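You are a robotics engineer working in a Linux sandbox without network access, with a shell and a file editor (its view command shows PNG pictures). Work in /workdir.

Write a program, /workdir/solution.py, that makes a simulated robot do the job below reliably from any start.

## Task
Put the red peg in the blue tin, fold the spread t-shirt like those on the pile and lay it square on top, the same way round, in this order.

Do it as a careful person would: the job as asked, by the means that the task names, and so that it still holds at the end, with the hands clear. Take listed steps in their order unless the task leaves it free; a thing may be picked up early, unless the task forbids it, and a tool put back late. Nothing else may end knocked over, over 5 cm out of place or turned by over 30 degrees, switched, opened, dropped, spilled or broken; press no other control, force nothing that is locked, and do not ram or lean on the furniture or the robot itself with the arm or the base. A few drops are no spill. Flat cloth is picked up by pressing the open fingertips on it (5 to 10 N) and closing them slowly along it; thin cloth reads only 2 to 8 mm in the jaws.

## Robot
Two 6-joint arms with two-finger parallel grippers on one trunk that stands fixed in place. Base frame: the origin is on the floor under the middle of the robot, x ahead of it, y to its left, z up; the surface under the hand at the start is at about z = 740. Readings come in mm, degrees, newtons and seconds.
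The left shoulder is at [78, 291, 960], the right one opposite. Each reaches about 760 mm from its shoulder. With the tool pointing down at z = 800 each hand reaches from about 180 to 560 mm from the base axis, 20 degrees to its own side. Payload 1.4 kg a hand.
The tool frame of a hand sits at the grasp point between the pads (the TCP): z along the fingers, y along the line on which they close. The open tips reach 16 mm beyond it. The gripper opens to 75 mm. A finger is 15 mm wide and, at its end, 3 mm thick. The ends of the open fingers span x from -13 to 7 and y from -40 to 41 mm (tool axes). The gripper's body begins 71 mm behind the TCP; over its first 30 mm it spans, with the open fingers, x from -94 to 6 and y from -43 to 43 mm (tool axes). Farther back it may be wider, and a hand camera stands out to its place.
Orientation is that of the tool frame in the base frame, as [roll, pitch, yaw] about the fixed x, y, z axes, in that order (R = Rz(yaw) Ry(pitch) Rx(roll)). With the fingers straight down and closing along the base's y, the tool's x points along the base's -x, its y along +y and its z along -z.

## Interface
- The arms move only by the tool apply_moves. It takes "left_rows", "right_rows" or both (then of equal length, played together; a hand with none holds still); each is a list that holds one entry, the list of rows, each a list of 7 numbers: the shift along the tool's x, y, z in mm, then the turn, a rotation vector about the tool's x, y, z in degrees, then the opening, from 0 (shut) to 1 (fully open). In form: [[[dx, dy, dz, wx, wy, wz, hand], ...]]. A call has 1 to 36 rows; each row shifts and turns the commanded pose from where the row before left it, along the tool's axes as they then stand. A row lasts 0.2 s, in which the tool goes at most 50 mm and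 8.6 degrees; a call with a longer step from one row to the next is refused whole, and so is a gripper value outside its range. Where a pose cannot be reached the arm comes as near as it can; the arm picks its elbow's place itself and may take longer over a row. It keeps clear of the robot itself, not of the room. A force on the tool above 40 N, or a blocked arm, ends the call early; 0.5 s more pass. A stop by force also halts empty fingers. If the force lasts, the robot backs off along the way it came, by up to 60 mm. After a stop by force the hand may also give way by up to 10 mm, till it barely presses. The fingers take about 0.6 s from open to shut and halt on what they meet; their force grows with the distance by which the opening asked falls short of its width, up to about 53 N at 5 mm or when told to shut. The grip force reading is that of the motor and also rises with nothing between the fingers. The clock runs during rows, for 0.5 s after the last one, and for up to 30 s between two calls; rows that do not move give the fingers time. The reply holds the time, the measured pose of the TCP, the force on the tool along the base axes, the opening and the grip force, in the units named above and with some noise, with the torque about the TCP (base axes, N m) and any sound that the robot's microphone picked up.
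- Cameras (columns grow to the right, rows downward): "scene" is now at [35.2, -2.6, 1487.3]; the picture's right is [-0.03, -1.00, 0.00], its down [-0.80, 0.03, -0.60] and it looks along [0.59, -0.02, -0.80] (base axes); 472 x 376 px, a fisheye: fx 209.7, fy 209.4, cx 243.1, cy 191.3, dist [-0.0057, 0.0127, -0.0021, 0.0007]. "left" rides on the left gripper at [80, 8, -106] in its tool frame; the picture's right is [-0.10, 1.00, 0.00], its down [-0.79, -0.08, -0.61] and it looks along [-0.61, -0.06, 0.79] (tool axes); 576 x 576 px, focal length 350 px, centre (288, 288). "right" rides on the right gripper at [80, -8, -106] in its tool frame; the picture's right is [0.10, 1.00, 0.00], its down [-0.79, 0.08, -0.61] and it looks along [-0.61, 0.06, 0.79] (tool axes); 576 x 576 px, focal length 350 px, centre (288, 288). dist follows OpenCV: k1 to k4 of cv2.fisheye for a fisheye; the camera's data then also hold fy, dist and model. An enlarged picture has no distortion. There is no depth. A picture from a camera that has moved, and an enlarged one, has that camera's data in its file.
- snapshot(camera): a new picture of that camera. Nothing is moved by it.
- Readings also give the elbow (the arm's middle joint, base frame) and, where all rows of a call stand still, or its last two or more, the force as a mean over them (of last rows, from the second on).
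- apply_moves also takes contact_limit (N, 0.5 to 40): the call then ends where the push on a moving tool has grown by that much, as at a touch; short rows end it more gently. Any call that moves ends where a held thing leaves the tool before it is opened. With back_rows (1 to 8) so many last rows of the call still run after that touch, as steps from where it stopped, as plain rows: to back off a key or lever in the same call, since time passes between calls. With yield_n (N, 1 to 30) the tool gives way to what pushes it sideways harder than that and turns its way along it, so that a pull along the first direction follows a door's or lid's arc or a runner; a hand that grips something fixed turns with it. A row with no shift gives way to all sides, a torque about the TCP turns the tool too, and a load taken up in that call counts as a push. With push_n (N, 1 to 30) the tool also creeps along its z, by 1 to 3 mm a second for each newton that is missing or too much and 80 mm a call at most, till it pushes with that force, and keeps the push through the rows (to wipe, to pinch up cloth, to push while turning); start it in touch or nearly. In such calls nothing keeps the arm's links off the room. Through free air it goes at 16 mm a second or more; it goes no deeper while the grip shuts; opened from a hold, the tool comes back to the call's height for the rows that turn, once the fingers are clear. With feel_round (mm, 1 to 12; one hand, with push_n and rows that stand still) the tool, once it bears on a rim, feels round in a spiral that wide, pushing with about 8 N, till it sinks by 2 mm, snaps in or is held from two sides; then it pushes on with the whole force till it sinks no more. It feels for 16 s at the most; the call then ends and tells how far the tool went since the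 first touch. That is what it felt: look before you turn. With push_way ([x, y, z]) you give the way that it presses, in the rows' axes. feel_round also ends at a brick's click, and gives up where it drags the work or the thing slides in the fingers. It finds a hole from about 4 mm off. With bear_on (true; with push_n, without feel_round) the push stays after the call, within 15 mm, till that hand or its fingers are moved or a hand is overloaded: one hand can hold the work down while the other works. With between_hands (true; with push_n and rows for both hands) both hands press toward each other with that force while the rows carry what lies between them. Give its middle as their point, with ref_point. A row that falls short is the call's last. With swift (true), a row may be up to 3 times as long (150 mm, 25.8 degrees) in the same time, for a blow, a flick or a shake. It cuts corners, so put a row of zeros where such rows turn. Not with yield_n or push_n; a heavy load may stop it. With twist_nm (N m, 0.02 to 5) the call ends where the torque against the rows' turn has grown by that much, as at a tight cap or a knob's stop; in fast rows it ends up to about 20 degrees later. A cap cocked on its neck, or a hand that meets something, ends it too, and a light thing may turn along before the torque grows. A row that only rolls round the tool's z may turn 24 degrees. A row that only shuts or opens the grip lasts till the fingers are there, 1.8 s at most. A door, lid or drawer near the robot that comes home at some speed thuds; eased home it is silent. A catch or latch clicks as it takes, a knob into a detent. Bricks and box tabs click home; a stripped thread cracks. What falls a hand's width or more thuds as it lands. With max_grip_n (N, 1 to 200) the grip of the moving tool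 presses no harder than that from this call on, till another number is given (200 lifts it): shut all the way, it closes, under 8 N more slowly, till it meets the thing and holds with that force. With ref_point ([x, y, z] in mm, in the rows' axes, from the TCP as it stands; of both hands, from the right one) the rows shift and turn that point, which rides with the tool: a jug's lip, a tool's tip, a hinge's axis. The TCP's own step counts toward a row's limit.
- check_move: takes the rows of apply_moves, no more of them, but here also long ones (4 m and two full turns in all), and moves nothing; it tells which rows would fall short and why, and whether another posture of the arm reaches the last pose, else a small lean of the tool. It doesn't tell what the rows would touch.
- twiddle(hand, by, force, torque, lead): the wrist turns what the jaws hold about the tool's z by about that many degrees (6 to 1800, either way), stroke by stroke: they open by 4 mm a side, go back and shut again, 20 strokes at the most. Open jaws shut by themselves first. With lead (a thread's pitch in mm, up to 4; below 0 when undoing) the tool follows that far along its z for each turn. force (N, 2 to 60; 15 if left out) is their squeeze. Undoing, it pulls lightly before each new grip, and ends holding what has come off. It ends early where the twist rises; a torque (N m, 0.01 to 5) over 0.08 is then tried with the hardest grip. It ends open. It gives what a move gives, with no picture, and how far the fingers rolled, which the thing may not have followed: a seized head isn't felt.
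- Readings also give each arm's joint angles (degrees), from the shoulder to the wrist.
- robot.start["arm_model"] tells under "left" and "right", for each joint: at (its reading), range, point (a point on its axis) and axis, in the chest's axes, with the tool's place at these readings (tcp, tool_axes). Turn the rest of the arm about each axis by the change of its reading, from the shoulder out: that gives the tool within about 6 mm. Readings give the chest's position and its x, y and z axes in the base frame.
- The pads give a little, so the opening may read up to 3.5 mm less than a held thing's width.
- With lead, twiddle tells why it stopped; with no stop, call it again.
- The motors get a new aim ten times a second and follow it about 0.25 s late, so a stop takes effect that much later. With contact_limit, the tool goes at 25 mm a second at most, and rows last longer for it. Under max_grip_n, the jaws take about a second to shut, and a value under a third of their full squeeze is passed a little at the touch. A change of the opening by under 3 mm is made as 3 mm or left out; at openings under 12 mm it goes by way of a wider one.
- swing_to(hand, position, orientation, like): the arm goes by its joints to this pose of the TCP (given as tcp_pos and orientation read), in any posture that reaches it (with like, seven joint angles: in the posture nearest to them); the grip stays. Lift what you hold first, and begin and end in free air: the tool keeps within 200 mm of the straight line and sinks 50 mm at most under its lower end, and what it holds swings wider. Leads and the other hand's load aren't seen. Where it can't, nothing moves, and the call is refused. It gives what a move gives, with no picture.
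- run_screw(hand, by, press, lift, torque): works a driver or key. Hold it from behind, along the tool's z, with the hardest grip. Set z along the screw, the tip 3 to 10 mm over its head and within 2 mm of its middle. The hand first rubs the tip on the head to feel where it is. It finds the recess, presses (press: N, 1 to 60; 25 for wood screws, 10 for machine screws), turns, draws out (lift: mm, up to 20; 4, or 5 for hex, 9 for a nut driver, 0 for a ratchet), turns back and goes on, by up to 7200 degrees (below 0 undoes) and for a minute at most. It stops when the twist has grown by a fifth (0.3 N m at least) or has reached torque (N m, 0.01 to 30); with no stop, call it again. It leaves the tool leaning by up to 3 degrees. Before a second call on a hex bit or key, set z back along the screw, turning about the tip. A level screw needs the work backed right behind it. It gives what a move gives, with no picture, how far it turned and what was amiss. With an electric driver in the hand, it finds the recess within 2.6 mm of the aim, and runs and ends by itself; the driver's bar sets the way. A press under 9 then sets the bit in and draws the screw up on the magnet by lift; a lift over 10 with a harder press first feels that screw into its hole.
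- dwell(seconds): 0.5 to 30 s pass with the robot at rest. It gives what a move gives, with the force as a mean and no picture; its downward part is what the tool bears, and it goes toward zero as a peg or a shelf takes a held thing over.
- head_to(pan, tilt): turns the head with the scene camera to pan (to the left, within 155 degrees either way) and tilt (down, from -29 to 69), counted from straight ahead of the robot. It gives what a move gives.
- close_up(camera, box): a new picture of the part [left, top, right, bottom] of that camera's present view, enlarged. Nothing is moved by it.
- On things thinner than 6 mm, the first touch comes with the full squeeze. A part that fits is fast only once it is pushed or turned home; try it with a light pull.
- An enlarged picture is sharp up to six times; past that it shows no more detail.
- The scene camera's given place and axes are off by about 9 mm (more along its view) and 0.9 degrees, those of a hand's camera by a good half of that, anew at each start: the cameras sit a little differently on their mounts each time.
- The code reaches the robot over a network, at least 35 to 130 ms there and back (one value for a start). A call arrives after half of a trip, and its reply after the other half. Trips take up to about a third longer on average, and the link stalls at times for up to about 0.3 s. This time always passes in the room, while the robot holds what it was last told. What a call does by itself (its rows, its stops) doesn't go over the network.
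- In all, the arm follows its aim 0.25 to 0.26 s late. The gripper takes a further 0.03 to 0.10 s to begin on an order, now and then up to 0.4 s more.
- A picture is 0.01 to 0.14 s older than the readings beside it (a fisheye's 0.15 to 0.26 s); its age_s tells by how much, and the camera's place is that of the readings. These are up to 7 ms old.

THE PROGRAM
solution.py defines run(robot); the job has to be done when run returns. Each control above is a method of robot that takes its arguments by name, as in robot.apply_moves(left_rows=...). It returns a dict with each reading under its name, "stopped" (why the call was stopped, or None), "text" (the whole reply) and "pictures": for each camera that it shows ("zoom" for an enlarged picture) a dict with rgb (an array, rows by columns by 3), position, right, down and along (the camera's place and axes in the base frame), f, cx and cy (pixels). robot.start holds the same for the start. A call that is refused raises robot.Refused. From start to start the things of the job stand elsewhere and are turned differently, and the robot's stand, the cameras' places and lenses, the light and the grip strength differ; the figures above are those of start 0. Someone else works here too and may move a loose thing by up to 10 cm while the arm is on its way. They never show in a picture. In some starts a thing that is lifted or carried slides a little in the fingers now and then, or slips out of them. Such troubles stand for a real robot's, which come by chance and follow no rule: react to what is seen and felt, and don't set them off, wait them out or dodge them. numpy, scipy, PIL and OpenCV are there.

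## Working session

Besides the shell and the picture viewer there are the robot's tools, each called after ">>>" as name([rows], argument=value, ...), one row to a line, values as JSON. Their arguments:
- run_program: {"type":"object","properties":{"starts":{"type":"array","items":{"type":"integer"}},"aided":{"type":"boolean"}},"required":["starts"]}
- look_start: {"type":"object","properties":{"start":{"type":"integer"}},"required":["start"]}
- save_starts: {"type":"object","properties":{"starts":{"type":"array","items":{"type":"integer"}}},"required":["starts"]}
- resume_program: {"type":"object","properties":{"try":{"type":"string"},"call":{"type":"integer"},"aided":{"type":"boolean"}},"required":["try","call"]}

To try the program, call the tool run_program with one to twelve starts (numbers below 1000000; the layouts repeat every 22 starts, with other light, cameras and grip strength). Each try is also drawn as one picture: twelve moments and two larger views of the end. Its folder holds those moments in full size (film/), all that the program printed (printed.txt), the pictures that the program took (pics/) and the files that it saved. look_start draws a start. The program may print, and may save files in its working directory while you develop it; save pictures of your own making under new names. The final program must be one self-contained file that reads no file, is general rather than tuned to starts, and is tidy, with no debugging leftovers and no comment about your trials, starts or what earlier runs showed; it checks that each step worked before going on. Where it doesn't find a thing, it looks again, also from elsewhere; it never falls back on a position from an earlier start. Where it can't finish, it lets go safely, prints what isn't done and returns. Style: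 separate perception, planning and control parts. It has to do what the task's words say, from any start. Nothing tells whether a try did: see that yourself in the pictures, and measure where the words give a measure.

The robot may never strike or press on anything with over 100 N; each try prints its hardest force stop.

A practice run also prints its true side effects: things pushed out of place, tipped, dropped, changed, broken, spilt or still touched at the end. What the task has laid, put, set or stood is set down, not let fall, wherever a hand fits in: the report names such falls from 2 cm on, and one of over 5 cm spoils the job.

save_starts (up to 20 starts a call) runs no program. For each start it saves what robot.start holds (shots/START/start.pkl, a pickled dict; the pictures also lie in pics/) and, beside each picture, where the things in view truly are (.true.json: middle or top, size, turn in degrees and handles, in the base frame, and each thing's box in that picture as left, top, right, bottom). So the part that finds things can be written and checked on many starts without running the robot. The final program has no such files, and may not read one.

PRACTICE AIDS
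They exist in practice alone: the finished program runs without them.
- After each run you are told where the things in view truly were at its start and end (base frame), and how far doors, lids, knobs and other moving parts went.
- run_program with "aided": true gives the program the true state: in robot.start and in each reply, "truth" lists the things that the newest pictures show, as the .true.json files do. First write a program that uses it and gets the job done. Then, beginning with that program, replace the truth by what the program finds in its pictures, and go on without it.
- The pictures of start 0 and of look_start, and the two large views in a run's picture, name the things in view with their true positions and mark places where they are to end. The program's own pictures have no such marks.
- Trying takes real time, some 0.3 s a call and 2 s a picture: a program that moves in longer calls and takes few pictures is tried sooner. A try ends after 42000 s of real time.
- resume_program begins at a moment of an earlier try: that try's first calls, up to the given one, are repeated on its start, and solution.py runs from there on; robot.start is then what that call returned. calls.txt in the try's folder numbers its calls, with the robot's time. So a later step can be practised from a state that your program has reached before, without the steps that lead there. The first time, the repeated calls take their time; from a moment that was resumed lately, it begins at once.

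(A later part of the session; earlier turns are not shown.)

View /workdir/view/m.png

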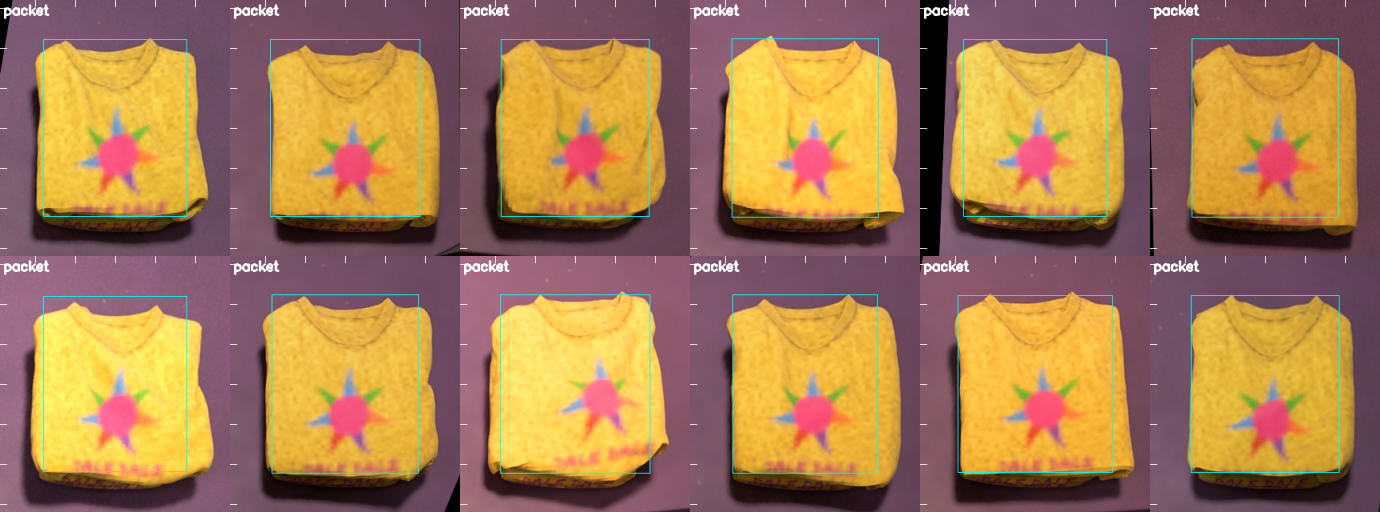

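```bash
cd /workdir; cat dev/src/30_planning.py
```

```text
# ======================================================================
# Planning
# ======================================================================

PITCHES, ROLLS = np.arange(-35.0, 56, 5), np.arange(-75.0, 76, 5)
# Balls round the parts of a hand behind its fingers: place from the fingertips, and radius.
HAND_BALLS = np.array([[77, 0, -122, 25], [-15, 25, -102, 25], [-15, -25, -102, 25],
                       [-75, 25, -102, 25], [-75, -25, -102, 25], [-47, 0, -170, 45.0]])
# The same for its lowest parts: the camera's underside and the open fingers.
LOW_BALLS = np.array([[77, 0, -122, 12], [-3, 36, -45, 16], [-3, -36, -45, 16],
                      [-3, 45, -80, 20], [-3, -45, -80, 20.0]])
LINK_RADII = np.array([42.0, 38, 44, 38, 38, 50, 60, 46, 42, 42])   # from the wrist to the shoulder
PLATFORM_X, PLATFORM_Z = 162.0, 895.0       # its front and its top
LEVEL = 0.5         # a give in roll that keeps both fingertips on the cloth

Room = namedtuple("Room", "table near_edge tin pile")   # the table and the pile as outlines
# The opening before the pinch, both hands' paths, and the rows at which they pause.
Fold = namedtuple("Fold", "opening paths stops")


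def excess(value):
    return np.maximum(value, 0) ** 2


def hand_balls(pose, parts=HAND_BALLS):
    return pose.tip[..., None, :] + parts[:, :3] @ inverse(pose.axes)


def platform_gap(pose):
    """How far a hand stays from the platform that carries the arms."""
    balls = hand_balls(pose)
    return np.min(np.maximum(balls[..., 0] - PLATFORM_X, balls[..., 2] - PLATFORM_Z) - HAND_BALLS[:, 3], -1)


def tin_gap(pose, tin):
    """How far a hand with open fingers stays from the tin."""
    balls = hand_balls(pose, LOW_BALLS)
    beside, over = norm(balls[..., :2] - tin.centre) - tin.radius, balls[..., 2] - TABLE_Z - tin.height
    return np.min(np.maximum(beside, over) - LOW_BALLS[:, 3], -1)


def arm_balls(arm, joints):
    """The middles of balls round a hand and its arm."""
    pose, pivots, hinges = arm.chain(joints)
    shoulder, elbow, knuckle, wrist = (pivots[..., i, None, :] for i in (1, 2, 3, 4))
    shares = np.arange(4)[:, None] / 4
    return np.concatenate([hand_balls(pose), wrist, wrist + 35 * hinges[..., 4, None, :],
                           knuckle + shares * (elbow - knuckle), elbow + shares * (shoulder - elbow)], -2)


def arms_gap(first, second):
    """How far the balls round two arms stay from each other."""
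    radii, gap = np.r_[HAND_BALLS[:, 3], LINK_RADII], np.inf
    first, second = np.float32(first), np.float32(second)
    for i, radius in enumerate(radii):
        offset = first - second[..., i, None, :]
        gap = np.minimum(gap, np.min(np.sqrt(np.einsum("...i,...i", offset, offset)) - radii, -1) - radius)
    return gap


def lean_costs(arm, tips, yaws, pitch=(10, 25), roll=(0, 40), floor=TABLE_Z, other=None, tin=None):
    """How awkward each lean of the hand is at each place.

    Pitch and roll each hold the wished angle and the give round it; other holds the
    balls round the other arm at each place, where that comes close.
    """
    def column(value):
        return np.broadcast_to(value, len(tips))[:, None, None]

    leans = hand_axes(0, PITCHES[:, None], ROLLS)
    pose = Pose(tips[:, None, None], turn(column(yaws)[..., None] * UP) @ leans)
    joints, margin = arm.solve(pose)
    lowest = np.min(hand_balls(Pose(np.zeros(3), leans))[..., 2] - HAND_BALLS[:, 3], -1)
    close = 0 if other is None else excess((35 - arms_gap(arm_balls(arm, joints), other[:, None, None])) / 6)
    if tin is not None:
        close = close + excess((12 - tin_gap(pose, tin)) / 7)
    return (((PITCHES[:, None] - column(pitch[0])) / column(pitch[1])) ** 2 + close
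            + ((ROLLS - column(roll[0])) / column(roll[1])) ** 2
            + excess((9 - margin) / 2) + excess((22 - platform_gap(pose)) / 4)
            + excess((column(floor) + 25 - column(tips[:, 2]) - lowest) / 4))


def strain(arm, tips, yaws, **wishes):
    """How awkward each of these places is at its best lean."""
    return lean_costs(arm, tips, yaws, **wishes).min((1, 2))


def paired_strain(arms, ways):
    """The same for both hands at once, the right arm keeping clear of the left."""
    left = ways["left"]
    costs = lean_costs(arms["left"], **left).reshape(len(left["tips"]), -1)
    i, j = np.divmod(costs.argmin(1), len(ROLLS))
    joints = arms["left"].solve(Pose(left["tips"], hand_axes(left["yaws"], PITCHES[i], ROLLS[j])))[0]
    return costs.min(1) + strain(arms["right"], other=arm_balls(arms["left"], joints), **ways["right"])


def hand_path(arm, tips, yaws, stiffness=(0.03, 0.004), **wishes):
    """Poses along the places that stay in reach and change their lean gently."""
    costs = lean_costs(arm, tips, yaws, **wishes)
    pitch_step = stiffness[0] * (PITCHES[:, None] - PITCHES) ** 2
    roll_step = stiffness[1] * (ROLLS[:, None] - ROLLS) ** 2
    for i in range(len(costs) - 2, -1, -1):
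        ahead = np.min(costs[i + 1][None] + pitch_step[..., None], 1)
        costs[i] += np.min(ahead[:, None] + roll_step, 2)
    leans, step = [], 0
    for cost in costs:
        i, j = np.unravel_index(np.argmin(cost + step), cost.shape)
        leans.append((PITCHES[i], ROLLS[j]))
        step = pitch_step[i][:, None] + roll_step[j]
    leans = np.array(leans)
    smooth = np.r_[leans[:1], gaussian_filter1d(leans, 1.0, axis=0, mode="nearest")[1:-1], leans[1:][-1:]]
    margins = [arm.solve(Pose(tips, hand_axes(yaws, *option.T)))[1] for option in (smooth, leans)]
    leans = np.where((margins[0] < np.minimum(margins[1], 4))[:, None], leans, smooth)
    return Pose(tips, hand_axes(yaws, *leans.T))


def paired_paths(arms, ways):
    """Paths of both hands that keep the arms apart; a way holds the arguments of hand_path."""
    paths, other = {}, None
    for hand in ("left", "right", "left"):
        paths[hand] = hand_path(arms[hand], other=other, **ways[hand])
        other = arm_balls(arms[hand], arms[hand].solve(paths[hand])[0])
    return paths


def part(path, index):
    return Pose(path.tip[index], path.axes[index])


def hand_pose(arm, tip, yaw, **wishes):
    return part(hand_path(arm, np.array([tip], float), np.array([yaw], float), **wishes), 0)


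def raised(pose, by):
    return pose._replace(tip=pose.tip + by * UP)


def above(arm, pose, by):
    """The pose raised, and leaned outward as far as the arm needs there."""
    leans = turn(np.arange(0, 60, 4.0)[:, None] * toward(arm.bearing(pose.tip) - 90))
    options = Pose(np.stack([pose.tip + by * UP] * len(leans)), leans @ pose.axes)
    return part(options, np.argmax(np.minimum(arm.solve(options)[1], 3)))


def lookout(arm, point, distance):
    """A pose from which the hand's camera looks down on a point steeply and clear of the fingers."""
    pitch, nearer = (a.ravel() for a in np.meshgrid(np.arange(-20, 50, 5.0), np.arange(0, 100, 20.0)))
    axes = hand_axes(arm.bearing(point), pitch)
    sight = (distance - nearer)[:, None] * unit(np.array([-0.3, 0, 1]))
    options = Pose(point - apply(axes, HAND_BALLS[0, :3] + sight), axes)
    cost = (pitch / 20 + nearer / 50 + excess((6 - arm.solve(options)[1]) / 2)
            + excess((25 - platform_gap(options)) / 5))
    return part(options, np.argmin(cost))


def park_pose(arm):
    """Beside the arm's base, where it hides little of the table."""
    base = arm.pivots[0]
    heading, yaw = (10.0, 0.0) if base[1] > 0 else (-68.0, -30.0)
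    return Pose(at_height(base + 215 * toward(heading), 955), hand_axes(yaw))


def survey_poses(arm, shirt, spread, shot, count=12):
    """Varied poses from which a hand's camera sees the shirt's edge run two ways."""
    random = np.random.default_rng(0)
    side, tries = np.sign(arm.pivots[0, 1]), 1500
    tips = spread.point(random.uniform(-30, shirt.length, tries),
                             side * random.uniform(-0.6, 1.0, tries) * shirt.half_span,
                             random.choice([825.0, 825.0, 880.0, 950.0], tries))
    bearing = arm.bearing(tips)
    lean = turn(random.uniform(0, 35, (tries, 1)) * toward(bearing - 90))
    poses = Pose(tips, lean @ hand_axes(bearing + random.uniform(-105, 105, tries)))
    joints, margin = arm.solve(poses)
    edge, normals = spread.point(*shirt.outline.points[::2].T), shirt.outline.normals[::2]
    own = (edge - (tips + poses.axes @ shot.origin)[:, None]) @ poses.axes @ shot.axes
    x, y = own[..., 0] / own[..., 2], own[..., 1] / own[..., 2]
    seen = (own[..., 2] > 0) & (own[..., 2] < 380) & (abs(x) < 0.75) & (y > -0.75) & (y < 0.1)
    variety = np.linalg.eigvalsh(np.einsum("pe,ei,ej->pij", 1.0 * seen, normals, normals))[:, 0]
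    good = np.flatnonzero((margin > 8) & (variety > 9) & (tips[:, 0] > 240) & (platform_gap(poses) > 45))
    if not len(good):
        raise Trouble("a hand's camera cannot be brought over the shirt's edge")
    joints = joints[good] / [12, 10, 18, 12, 12, 40]
    chosen = [0]
    while len(chosen) < min(count, len(good)):
        chosen.append(np.argmax(norm(joints[:, None] - joints[chosen]).min(1)))
    return [part(poses, good[i]) for i in sorted(chosen, key=lambda i: joints[i, 5])]


def placements(xs, ys, headings):
    """A stack of frames with all these origins and headings."""
    x, y, heading = (a.ravel() for a in np.meshgrid(xs, ys, headings))
    return Frame(np.c_[x, y], heading)


def some(frames, index):
    return Frame(frames.origin[index], frames.heading[index])


def spread_out(frames, local):
    """Local points (u, v) in each frame of a stack."""
    return Frame(frames.origin[:, None], frames.heading[:, None]).point(*np.asarray(local).T)


def eased(rows):
    """Shares from just over 0 to 1 that start and end slowly."""
    shares = np.arange(1, rows + 1) / rows
    return 0.4 * shares + 0.6 * np.sin(np.pi / 2 * shares) ** 2


def within_roll(arm, tips, yaws, most=100.0):
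    """The yaws, or the nearest ones to which the wrist turns."""
    bearing = arm.bearing(tips)
    return bearing + np.clip(yaws - bearing, -most, most)


def between(first, second, shares, pivot):
    """Frames on the way from one to the other, on which the point pivot up u goes straight."""
    start, end = first.moved(pivot).origin, second.moved(pivot).origin
    shares = np.asarray(shares, float)
    return Frame(start + shares[..., None] * (end - start),
                 first.heading + shares * (second.heading - first.heading)).moved(-pivot)


def plan_peg(arm, peg, tin):
    """Poses for taking the peg and for setting it down, with the same lean so it stays level."""
    yaw = arm.bearing(peg.frame.origin) + (peg.frame.heading - arm.bearing(peg.frame.origin) + 90) % 180 - 90
    tips = np.array([at_height(peg.frame.origin, TABLE_Z + 4), at_height(tin.centre, TABLE_Z + 9)])
    tips = np.r_[tips[:1], tips + 90 * UP, tips[1:]]
    yaws = np.repeat([yaw, arm.bearing(tin.centre)], 2)
    path = hand_path(arm, tips, yaws, stiffness=(1, 1), roll=(0, 3))
    return part(path, 0), part(path, 3)


def lift_and_carry(start, end, top, pivot):
    """Frames and heights in which a pinched line rises till the cloth hangs, and goes to the end."""
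    rising = np.r_[0, eased(int(top / 19))]
    way = norm(end.moved(pivot).origin - start.moved(pivot).origin)
    going = eased(int(max(abs(end.heading - start.heading) / 7, way / 25, 4)))
    return between(start, end, np.r_[0 * rising, going], pivot), top * np.r_[rising, 1 + 0 * going]


class HalfFold:
    """The hem goes under the chest.

    The hands pinch both sides of the shirt at half its length and lift it till the halves
    hang together. They lay it down collar first, so the chest comes to lie on top.
    """

    OPENING = 36.0      # of the fingers before the pinch
    INSET = 16.0        # of the pinches from the cloth's edge
    STRETCH = 10.0      # by which the hands aim farther apart than the cloth allows
    BEND = 20.0         # the length of cloth that the fold takes up
    RUN_UP = 12.0
    RELEASE = 14.0      # the fingertips' height when they let go
    DRIFT = np.array([-4.0, 6.0])       # (u, v) by which the cloth ends off the hands' aim
    SIDES = {"left": 1, "right": -1}

    def __init__(self, arms, shirt, length, tin):
        self.arms, self.length, self.tin = arms, length, tin
        self.reach = shirt.half_width - self.INSET
        self.pinches = {hand: (shirt.length - length, side * self.reach)
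                        for hand, side in self.SIDES.items()}
        # (u, height) of the fingertips over the place where the doubled shirt will lie
        self.laying = resample([[length + self.RUN_UP, length + 5, 0],
                                [22, self.RELEASE + 16, 0], [0, self.RELEASE, 0]], 22.0)[:, :2]

    def lay_strain(self, pieces):
        total = 0
        for hand, side in self.SIDES.items():
            for u, height in self.laying[[0, -1]]:
                tips = pieces.point(u, side * self.reach, TABLE_Z + height)
                yaws = within_roll(self.arms[hand], tips, pieces.heading - 90 * side)
                total += strain(self.arms[hand], tips, yaws, pitch=(15, 40), roll=(side * 20, 60))
        return total

    def plan(self, spread, piece):
        """From the pinches on the shirt in the frame spread, until it lies doubled in the frame piece."""
        line, piece = spread.moved(self.pinches["left"][0]), piece.moved(*-self.DRIFT)
        carried, height = lift_and_carry(line, piece.moved(self.laying[0, 0]), self.laying[0, 1], 0)
        headings = np.r_[carried.heading, np.full(len(self.laying) + 1, piece.heading)]
        ways = {}
        for hand, side in self.SIDES.items():
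            v = side * (self.reach + self.STRETCH / 2)
            tips = np.r_[carried.point(0, v, CLOTH_Z + height),
                         piece.point(self.laying[:, 0], v, TABLE_Z + self.laying[:, 1])]
            tips[:6] += np.linspace(1, 0, 6)[:, None] * (spread.point(*self.pinches[hand]) - tips[0])
            # One more row, left out below, keeps room for the hand to leave the cloth.
            tips = np.r_[tips, piece.point([-25], v, tips[-1, 2] + 50)]
            wish = side * np.r_[0 * height, np.linspace(10, 35, len(self.laying)), 35]
            ways[hand] = dict(tips=tips, yaws=within_roll(self.arms[hand], tips, headings - 90 * side),
                              pitch=(15, 30), roll=(wish, np.r_[LEVEL, np.full(len(tips) - 1, 40)]),
                              stiffness=(0.08, 0.004), tin=self.tin)
        paths = {hand: part(path, np.s_[:-1]) for hand, path in paired_paths(self.arms, ways).items()}
        return Fold(self.OPENING, paths, len(height) + np.array([0, 4]))


class SideFold:
    """Both sides of the doubled shirt go under in one go, right on the pile.

    The hands pinch both ends of the left fold line and lift the shirt. They lay its right
    side down, turn back, and lay the chest over it and over the left side, which hangs ahead.
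    """

    OPENING = 52.0      # wide enough to gather all layers
    INSET = {"left": 20.0, "right": 28.0}       # of the pinches from the cloth's ends
    OFFSET = {"left": 4.0, "right": 6.0}        # of the pinches, to the left of the fold line
    PLEAT = {"left": 13.0, "right": 29.0}       # how far inside the left fold the fingertips end
    PITCH = {"left": 25.0, "right": 5.0}
    BEND = {"left": 19.0, "right": 26.0}        # the length of cloth that the right fold takes up
    SHORT = {"left": 9.0, "right": 3.0}         # by which the hands turn back before the pile's right edge
    LEAD = 0.0          # by which they run ahead of the cloth as its short near end comes down
    SINK = 18.0         # by which they go straight down there
    STRETCH = 8.0       # by which the hands aim farther apart than the cloth allows
    RELEASE = 18.0      # the fingertips' height when they let go
    SPRING = 5.0        # by which the cloth moves toward the collar as they do
    LEAN, LAST_LEAN = 35.0, 50.0

    def __init__(self, arms, shirt, length, width, tin):
        self.arms, self.half, self.tin = arms, width / 2, tin
        self.hanging = shirt.half_span + 35
        far_end = min(length - shirt.shoulder_drop(self.half), shirt.length - length - HalfFold.BEND)
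        self.pinches = {hand: (u, self.half + self.OFFSET[hand]) for hand, u in (
            ("left", self.INSET["left"]), ("right", far_end - self.INSET["right"]))}
        # A long loose end beyond the right pinch flares out, so that hand ends farther in.
        flare = {"left": 0, "right": 0.5 * max(length - self.pinches["right"][0] - 60, 0)}
        self.ends = {hand: self.half - self.PLEAT[hand] - flare[hand] for hand in HANDS}

    def laying(self, hand, wider=0.0):
        """(v, height) of the fingertips over the pile, for a right fold so much farther out.

        Going down as fast as across, they lay the cloth without dragging it, and where it
        first touches sets the right fold.
        """
        end, edge = self.ends[hand], self.SHORT[hand] - self.half - wider
        turning, top = self.half + wider + end + self.BEND[hand], self.hanging + end
        going = np.linspace([top - turning + edge, top], [edge, turning], 13)
        going[:, 0] -= np.interp(np.arange(13), [2, 8, 12], [0, self.LEAD, 0])
        return np.r_[going, np.linspace([edge, turning - self.SINK], [end - 18, self.RELEASE + 22], 11),
                     [[end, self.RELEASE]]]

    def pinch_strain(self, pieces):
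        tin = self.tin._replace(radius=self.tin.radius + 17)    # the shirt never lands quite as planned
        return paired_strain(self.arms, {
            hand: dict(tips=pieces.point(*at), yaws=pieces.heading, tin=tin,
                       pitch=(self.PITCH[hand], 30), roll=(0, LEVEL))
            for hand, at in self.pinches.items()})

    def lay_strain(self, piles, top):
        def way(hand, row):
            v, height = self.laying(hand)[row]
            return dict(tips=piles.point(self.pinches[hand][0], v, top + height), yaws=piles.heading,
                        floor=top - 20, pitch=(self.PITCH[hand], 35), roll=(-self.LEAN / 2, 70))

        return sum(paired_strain(self.arms, {hand: way(hand, row) for hand in HANDS}) for row in (0, 12, -1))

    def plan(self, piece, target, top, wider):
        """From the pinches on the shirt in the frame piece, until it lies in the frame target."""
        near, far = (at[0] for at in self.pinches.values())
        target = target.moved(-self.SPRING)
        first = self.laying("right")[0]
        carried, height = lift_and_carry(piece.moved(0, self.half), target.moved(0, first[0]),
                                         top + first[1] - CLOTH_Z, (near + far) / 2)
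        ways = {}
        for hand, u in (("left", near - self.STRETCH / 2), ("right", far + self.STRETCH / 2)):
            v, over = self.laying(hand, wider[hand]).T
            tips = np.r_[carried.point(u, 0, CLOTH_Z + height), target.point(u, v, top + over)]
            tips[:6] += np.linspace(1, 0, 6)[:, None] * (piece.point(*self.pinches[hand]) - tips[0])
            last = len(height)
            tips[last - 4:last] += np.linspace(0.25, 1, 4)[:, None] * (tips[last] - tips[last - 1])
            wish = -self.LEAN * np.r_[0 * height, np.linspace(0.3, 1, len(v))]
            ways[hand] = dict(tips=tips, yaws=np.r_[carried.heading, np.full(len(v), target.heading)],
                              pitch=(self.PITCH[hand], 25), stiffness=(0.08, 0.004), tin=self.tin,
                              roll=(wish, np.r_[LEVEL, np.full(len(tips) - 1, 40)]),
                              floor=np.where(np.arange(len(tips)) < last, TABLE_Z, top - 20))
        return Fold(self.OPENING, paired_paths(self.arms, ways), len(height) + np.array([0, 3, 6, 13, 22]))

    def leaning_over(self, pose, target):
        """The path on which the right hand tips its pleat of cloth over to the left."""
        goal = hand_pose(self.arms["right"], pose.tip, target.heading, floor=pose.tip[2] - 40,
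                         pitch=(self.PITCH["right"], 25), roll=(-self.LAST_LEAN, 10))
        shares = np.linspace(0, 1, 9)[1:, None]
        return Pose(pose.tip + 0 * shares, turn(shares * turn_vector(goal.axes @ pose.axes.T)) @ pose.axes)


def plan_pats(arm, pile):
    """Poses in which the open fingertips press the folds of a shirt on this pile flat."""
    middle, side = pile.frame.moved(pile.length / 2), pile.width / 2 - 21
    tips = middle.point([-55, -55, 45, 45], side * np.array([-1, 1, 1, -1]), pile.top + 8)
    return [hand_pose(arm, tip, middle.heading + 90, pitch=(0, 15), roll=(0, LEVEL), floor=pile.top)
            for tip in tips]


def depth_in(slab, frames, points):
    """How deep sets of points reach into a slab that lies in each of these frames."""
    offset = points[..., None, :, :2] - frames.moved(slab.length / 2).origin[:, None]
    u, v = (abs(dot(offset, toward(frames.heading + a)[:, None, :2])) for a in (0, 90))
    return np.max(np.minimum(slab.length / 2 - u, slab.width / 2 - v), -1)


def advanced(frames, along, across, angle):
    """Frames after an arc with this chord and this turn in radians."""
    half = np.degrees(angle) / 2
    return frames.moved(0 * half, 0 * half, half).moved(along, across, half)


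def arc_between(start, end):
    angle = wrap(end.heading - start.heading)
    along, across = (dot(end.origin - start.origin, toward(start.heading + angle / 2 + a)[..., :2]) for a in (0, 90))
    return along, across, np.radians(angle)


class Shove:
    """Strokes of the shut fingertips against the pile's sides that slide it over the table.

    A stroke drives the pile across itself. It can slant only a little, but it steers by
    meeting the pile off its middle, so a few strokes reach any place, as a car is parked.
    Frames lie at the pile's middle.
    """

    SPIN_RADIUS = 84.0      # how far from the pile's middle its friction acts
    SLANT = 0.17            # more, and the fingers slip along the side
    RUN_UP = 38.0
    HEIGHT = 9.0            # of the fingertips over the table
    LEAN = {1: 18.0, -1: 27.0}      # by the way of the stroke: 1 to the left, -1 to the right

    def __init__(self, arm, slab, near_edge):
        self.arm, self.end, self.half = arm, slab.length / 2, slab.width / 2
        self.farthest, self.nearest = self.end - 40, near_edge + self.end - 10
        self.contact = {1: self.half, -1: self.half - 4}    # how far out the fingers meet the pile

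    def turn_of(self, place, along, across):
        return (place * across + np.sign(across) * self.half * along) / self.SPIN_RADIUS ** 2

    def nearest_stroke(self, along, across, angle):
        """The fingers' place along the side, and the arc that a stroke can give, for a wished arc."""
        across = np.copysign(np.maximum(abs(across), 0.1), across)
        along = np.clip(along, -self.SLANT * abs(across), self.SLANT * abs(across))
        place = (angle - self.turn_of(0, along, across)) * self.SPIN_RADIUS ** 2 / across
        return np.clip(place, -self.farthest, self.farthest), along, across

    def error(self, start, goal):
        """About how far the pile's corners are from their places."""
        along, across, angle = arc_between(start, goal)
        return np.hypot(along, abs(across) + self.end * abs(angle))

    def first_stroke(self, start, goal, way, tolerance):
        """The first of the best three strokes or fewer; none goes past the goal along the way."""
        place, slant, across = (a.ravel() for a in np.meshgrid(
            np.linspace(-1, 1, 11) * self.farthest, [-self.SLANT, 0, self.SLANT],
            np.outer([-1, 1], [10, 20, 32, 45, 60, 80, 100, 125])))
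        options = np.c_[np.zeros(3), [place, slant * abs(across), across]]
        options = options[:, abs(self.turn_of(*options)) < 0.55]
        arcs = options[1], options[2], self.turn_of(*options)

        def effort(place, along, across):
            return (across != 0) * (1 + (across / 150) ** 2 + (self.turn_of(place, along, across) / 0.5) ** 2)

        def trespass(frames):
            return (excess(way * (frames.origin[..., 1] - goal.origin[1]) / 8 - 1)
                    + excess((self.nearest - frames.origin[..., 0]) / 8))

        first = advanced(start, *arcs)
        second = advanced(Frame(first.origin[:, None], first.heading[:, None]), *arcs)
        along, across, angle = arc_between(second, goal)
        last = self.nearest_stroke(along, across, angle)
        missed = np.hypot(along - last[1], self.end * (angle - self.turn_of(*last)))
        cost = ((effort(*options) + trespass(first))[:, None] + effort(*options) + trespass(second)
                + effort(*last) + (across / 75) ** 2 + 2 * (missed / tolerance) ** 2)
        i, j = np.unravel_index(np.argmin(cost), cost.shape)
        return options[:, i or j] if i or j else np.array([part[0, 0] for part in last])

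    def path(self, start, place, along, across):
        """The hand's path for a stroke, run-up and retreat included, and where it leaves the pile."""
        side = int(np.sign(across))
        shares = np.r_[0, 0, 0, 0, eased(int(abs(across) / 11) + 2), 1]
        frames = advanced(start, *np.outer([along, across, self.turn_of(place, along, across)], shares))
        out = np.full(len(shares), self.contact[side])
        out[:4] = out[0] + np.array([1, 0.55, 0.2, 0]) * (self.half + self.RUN_UP - out[0])
        out[-1] += 25
        tips = frames.point(place, -side * out, TABLE_Z + self.HEIGHT)
        return hand_path(self.arm, tips, frames.heading, stiffness=(0.3, 0.3), pitch=(5, 25),
                         roll=(side * self.LEAN[side], 6), floor=TABLE_Z - 10), some(frames, -1)

    def learn(self, across, expected, found):
        """Take it that the fingers met the pile about as much too late as it fell short."""
        side = int(np.sign(across))
        self.contact[side] -= 0.6 * np.clip(side * arc_between(found, expected)[1], -15, 15)


def plan_places(half_fold, side_fold, shirt, spread, pile, room):
    """Where the doubled shirt and the pile should lie for the side fold."""
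    length, outline = half_fold.length, shirt.doubled(half_fold.length)
    rim = outline.points[::10]
    body = np.clip(rim, [0, -shirt.half_width], [length, shirt.half_width])
    piles = placements(room.near_edge + np.arange(120, 271, 20), np.arange(-350, -199, 25), np.arange(-45, 6, 10.0))
    along, across, angle = arc_between(pile.frame.moved(pile.length / 2), piles)
    piles = piles.moved(-pile.length / 2)
    corners = spread_out(piles, pile.frame.local(slab_corners(pile)))
    pile_cost = (excess((room.table.distance(corners).max(1) - 5) / 15) + (across / 400) ** 2
                 + (2.2 * along / np.maximum(abs(across), 100)) ** 2 + (angle / 1.0) ** 2)
    piles, pile_cost = some(piles, pile_cost < pile_cost.min() + 3), pile_cost[pile_cost < pile_cost.min() + 3]
    pieces = placements(room.near_edge + np.arange(135, 290, 25), np.arange(-100, 101, 25),
                        np.arange(-100, -49, 10.0)).moved(-length / 2)
    rims, bodies = spread_out(pieces, rim), spread_out(pieces, body)
    tin = np.stack([dot(room.tin.centre - pieces.origin, toward(pieces.heading + a)[:, :2]) for a in (0, 90)], 1)
    piece_cost = (excess((room.tin.radius + 30 - outline.distance(tin)) / 10)
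                  + excess((15 - room.pile.distance(rims).min(1)) / 25)
                  + excess((room.table.distance(bodies).max(1) + 10) / 10)
                  + ((pieces.heading - spread.heading) / 90) ** 2)
    keep = piece_cost < piece_cost.min() + 4
    pieces, rims, bodies = some(pieces, keep), rims[keep], bodies[keep]
    cost = ((piece_cost[keep] + half_fold.lay_strain(pieces) + side_fold.pinch_strain(pieces))[:, None]
            + pile_cost + side_fold.lay_strain(piles, pile.top)
            + excess((depth_in(pile, piles, rims) + 10) / 40) + excess((depth_in(pile, piles, bodies) + 20) / 10))
    i, j = np.unravel_index(np.argmin(cost), cost.shape)
    note("parts", piece_cost[keep][i], half_fold.lay_strain(some(pieces, [i])), side_fold.pinch_strain(some(pieces, [i])), pile_cost[j], side_fold.lay_strain(some(piles, [j]), pile.top), depth_in(pile, piles, rims)[i, j], depth_in(pile, piles, bodies)[i, j], room.near_edge, room.tin.centre)
    note("places", some(pieces, i).moved(length / 2), some(piles, j).moved(pile.length / 2), cost.min(), cost.shape)
    return some(pieces, i), some(piles, j)
```

```bash
cd /workdir; cut -c1-260 runs/032_start389/log.txt | tail -50; ls runs/032_start389 runs/032_start376
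```

```text
t=335.0 w=1576 carried {l:([ 6.5  0.4 -6.3] 4.2) r:([-6.7  3.2 -7.1] 4.0)}
t=336.6 w=1607 carried {l:([ 8.6 -0.1 -3.2] 4.2) r:([-6.2  0.5 -1.5] 4.0)}
t=338.2 w=1638 carried {l:([ 4.4 -2.2  4.9] 4.2) r:([-6.5  4.9  1.3] 3.8)}
t=340.2 w=1673 carried {l:([  4.1   3.4 -12.8] 4.2) r:([-9.  -2.1 -1.6] 3.8)}
t=342.7 w=1724 carried {l:([ 4.5 -3.3  8.2] 4.2) r:([-7.  -1.4  4. ] 3.8)}
t=343.9 w=1751 carried {l:([ 3.7 -2.8  4.6] 4.2) r:([-9.2  0.9 -0.6] 3.8)}
t=343.9 w=1754 edge ([-2.  -1.   2.9] [10. 12. 12.])
t=343.9 w=1762 TRUE neck (99 -27) NR FR FL NL ((-123 -60) (117 -80) (78 75) (-113 85)) own ((73 79) (73 10) (18 50) (9 16)) 821 0.26
t=352.5 w=1917 carried {l:([ 4.4  2.7 -8.8] 4.2) r:([-4.6  2.  -7.9] 3.8)}
t=353.7 w=1935 carried {l:([ 5.9  0.1 -6.3] 4.2) r:([-5.7  2.7  4.2] 3.8)}
t=355.3 w=1960 carried {l:([ 4.9 -5.8 -2.1] 4.2) r:([-4.8 -0.1 -2.4] 3.6)}
t=357.6 w=2006 carried {l:([5.1 4.4 0.3] 4.2) r:([-6.4  0.8  0.7] 3.6)}
t=360.1 w=2057 carried {l:([ 2.4 -0.8  4.7] 4.2) r:([-7.3 -1.2  1.7] 3.6)}
t=361.3 w=2083 carried {l:([ 4.  -1.5  4.6] 4.2) r:([-7.   0.9  0.5] 3.6)}
t=361.3 w=2087 edge ([42. 44. 47.] [34. 36. 37.])
t=361.3 w=2095 TRUE neck (100 -24) NR FR FL NL ((-98 -121) (101 -113) (84 68) (-114 86)) own ((84 61) (40 5) (11 31) (-1 9)) 822 0.30
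t=369.7 w=2263 carried {l:([ 2.3  1.5 -9.7] 4.2) r:([-4.3  0.3 -5. ] 3.6)}
t=370.9 w=2282 carried {l:([ 5.7 -0.5 -1.7] 4.2) r:([-7.1  3.3  9. ] 3.6)}
t=372.3 w=2305 carried {l:([ 2.  -1.3 -4.8] 4.2) r:([-6.3  6.9 -9.4] 3.6)}
t=374.5 w=2345 carried {l:([ 4.1 -0.4  0.6] 4.2) r:([-6.4 -2.9  0.9] 3.6)}
t=376.9 w=2385 carried {l:([1.8 0.3 4.6] 4.2) r:([-7.2 -2.6  1. ] 3.6)}
t=378.2 w=2406 carried {l:([ 2.3 -0.5  3.9] 4.2) r:([-7.6  2.8  0.8] 3.6)}
t=378.2 w=2409 edge ([22.1 32.  37.9] [15. 18. 20.])
t=378.2 w=2415 TRUE neck (103 -21) NR FR FL NL ((-87 -108) (105 -103) (83 69) (-115 86)) own ((81 60) (40 31) (14 49) (-4 6)) 828 0.28
t=394.8 w=2575 edge ([16.1 31.5 36. ] [15.  18.5 23. ])
t=394.8 w=2578 TRUE neck (114 -10) NR FR FL NL ((-84 -106) (117 -91) (87 90) (-101 104)) own ((91 63) (41 31) (14 49) (2 10)) 823 0.31
t=394.8 w=2578 released ()
t=396.2 w=2579 checkpoint foldsides
t=402.3 w=2591 press 7.5 3.7
t=406.5 w=2617 press 7.3 4.2
t=411.0 w=2641 press 4.9 3.2
t=415.3 w=2664 press 4.2 2.58
t=421.3 w=2683 edge ([16. 32. 36.] [17.  20.  26.9])
t=421.3 w=2684 TRUE neck (114 -13) NR FR FL NL ((-84 -107) (117 -93) (84 99) (-99 101)) own ((91 62) (41 31) (14 49) (2 9)) 817 0.32
t=421.3 w=2684 patted ()
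t=422.9 w=2685 checkpoint smoothlaid
t=422.9 w=2685 packet print off [ 22.1 -28.9] 4.5 0.90
t=422.9 w=2686 TROUBLE the shirt does not lie square on the pile
t=424.3 w=2686 checkpoint checklaid
t=424.3 w=2687 motif [0. 0.] 0.00 1.00
t=429.8 w=2691 beside 1.83
t=438.2 w=2731 motif [1. 5.] 0.00 0.99
t=438.2 w=2731 stroke -1 (21.3 -125.0 0.22) did (21.7 -119.9 0.22) at -28.4 90.0 left 174.9
t=443.3 w=2735 beside 1.48
t=451.8 w=2778 motif [1. 0.] 0.50 0.98
t=451.8 w=2778 stroke -1 (21.2 -125.0 -0.03) did (21.7 -124.7 -0.02) at -14.2 87.0 left 47.3
t=457.4 w=2783 beside 1.32
t=464.3 w=2806 motif [-1.9  4.9] -3.5 0.98
t=464.3 w=2806 stroke -1 (-2.29 -34.9 -0.11) did (-3.2 -32.9 -0.17) at 28.6 86.7 left 9.0
t=465.7 w=2807 checkpoint returnpile
runs/032_start376:
calls.log
calls.txt
ck_checklaid_373.5.pkl
ck_fetchpile_248.7.pkl
ck_foldhalf_209.4.pkl
ck_foldsides_343.9.pkl
ck_getready_128.4.pkl
ck_pegtotin_157.2.pkl
ck_returnpile_416.6.pkl
ck_smoothlaid_372.1.pkl
film
film.png
final.png
held291.png
held309.png
held326.png
held342.png
held371.png
log.txt
packet.png
pics
piece.png
pile.png
printed.txt
solution.py
track.txt

runs/032_start389:
calls.log
calls.txt
ck_checklaid_424.3.pkl
ck_fetchpile_250.4.pkl
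ck_foldhalf_208.3.pkl
ck_foldsides_396.2.pkl
ck_getready_129.0.pkl
ck_pegtotin_156.9.pkl
ck_returnpile_465.7.pkl
ck_smoothlaid_422.9.pkl
film
film.png
final.png
held344.png
held361.png
held378.png
held395.png
held421.png
log.txt
packet.png
pics
piece.png
pile.png
printed.txt
solution.py
track.txt
```

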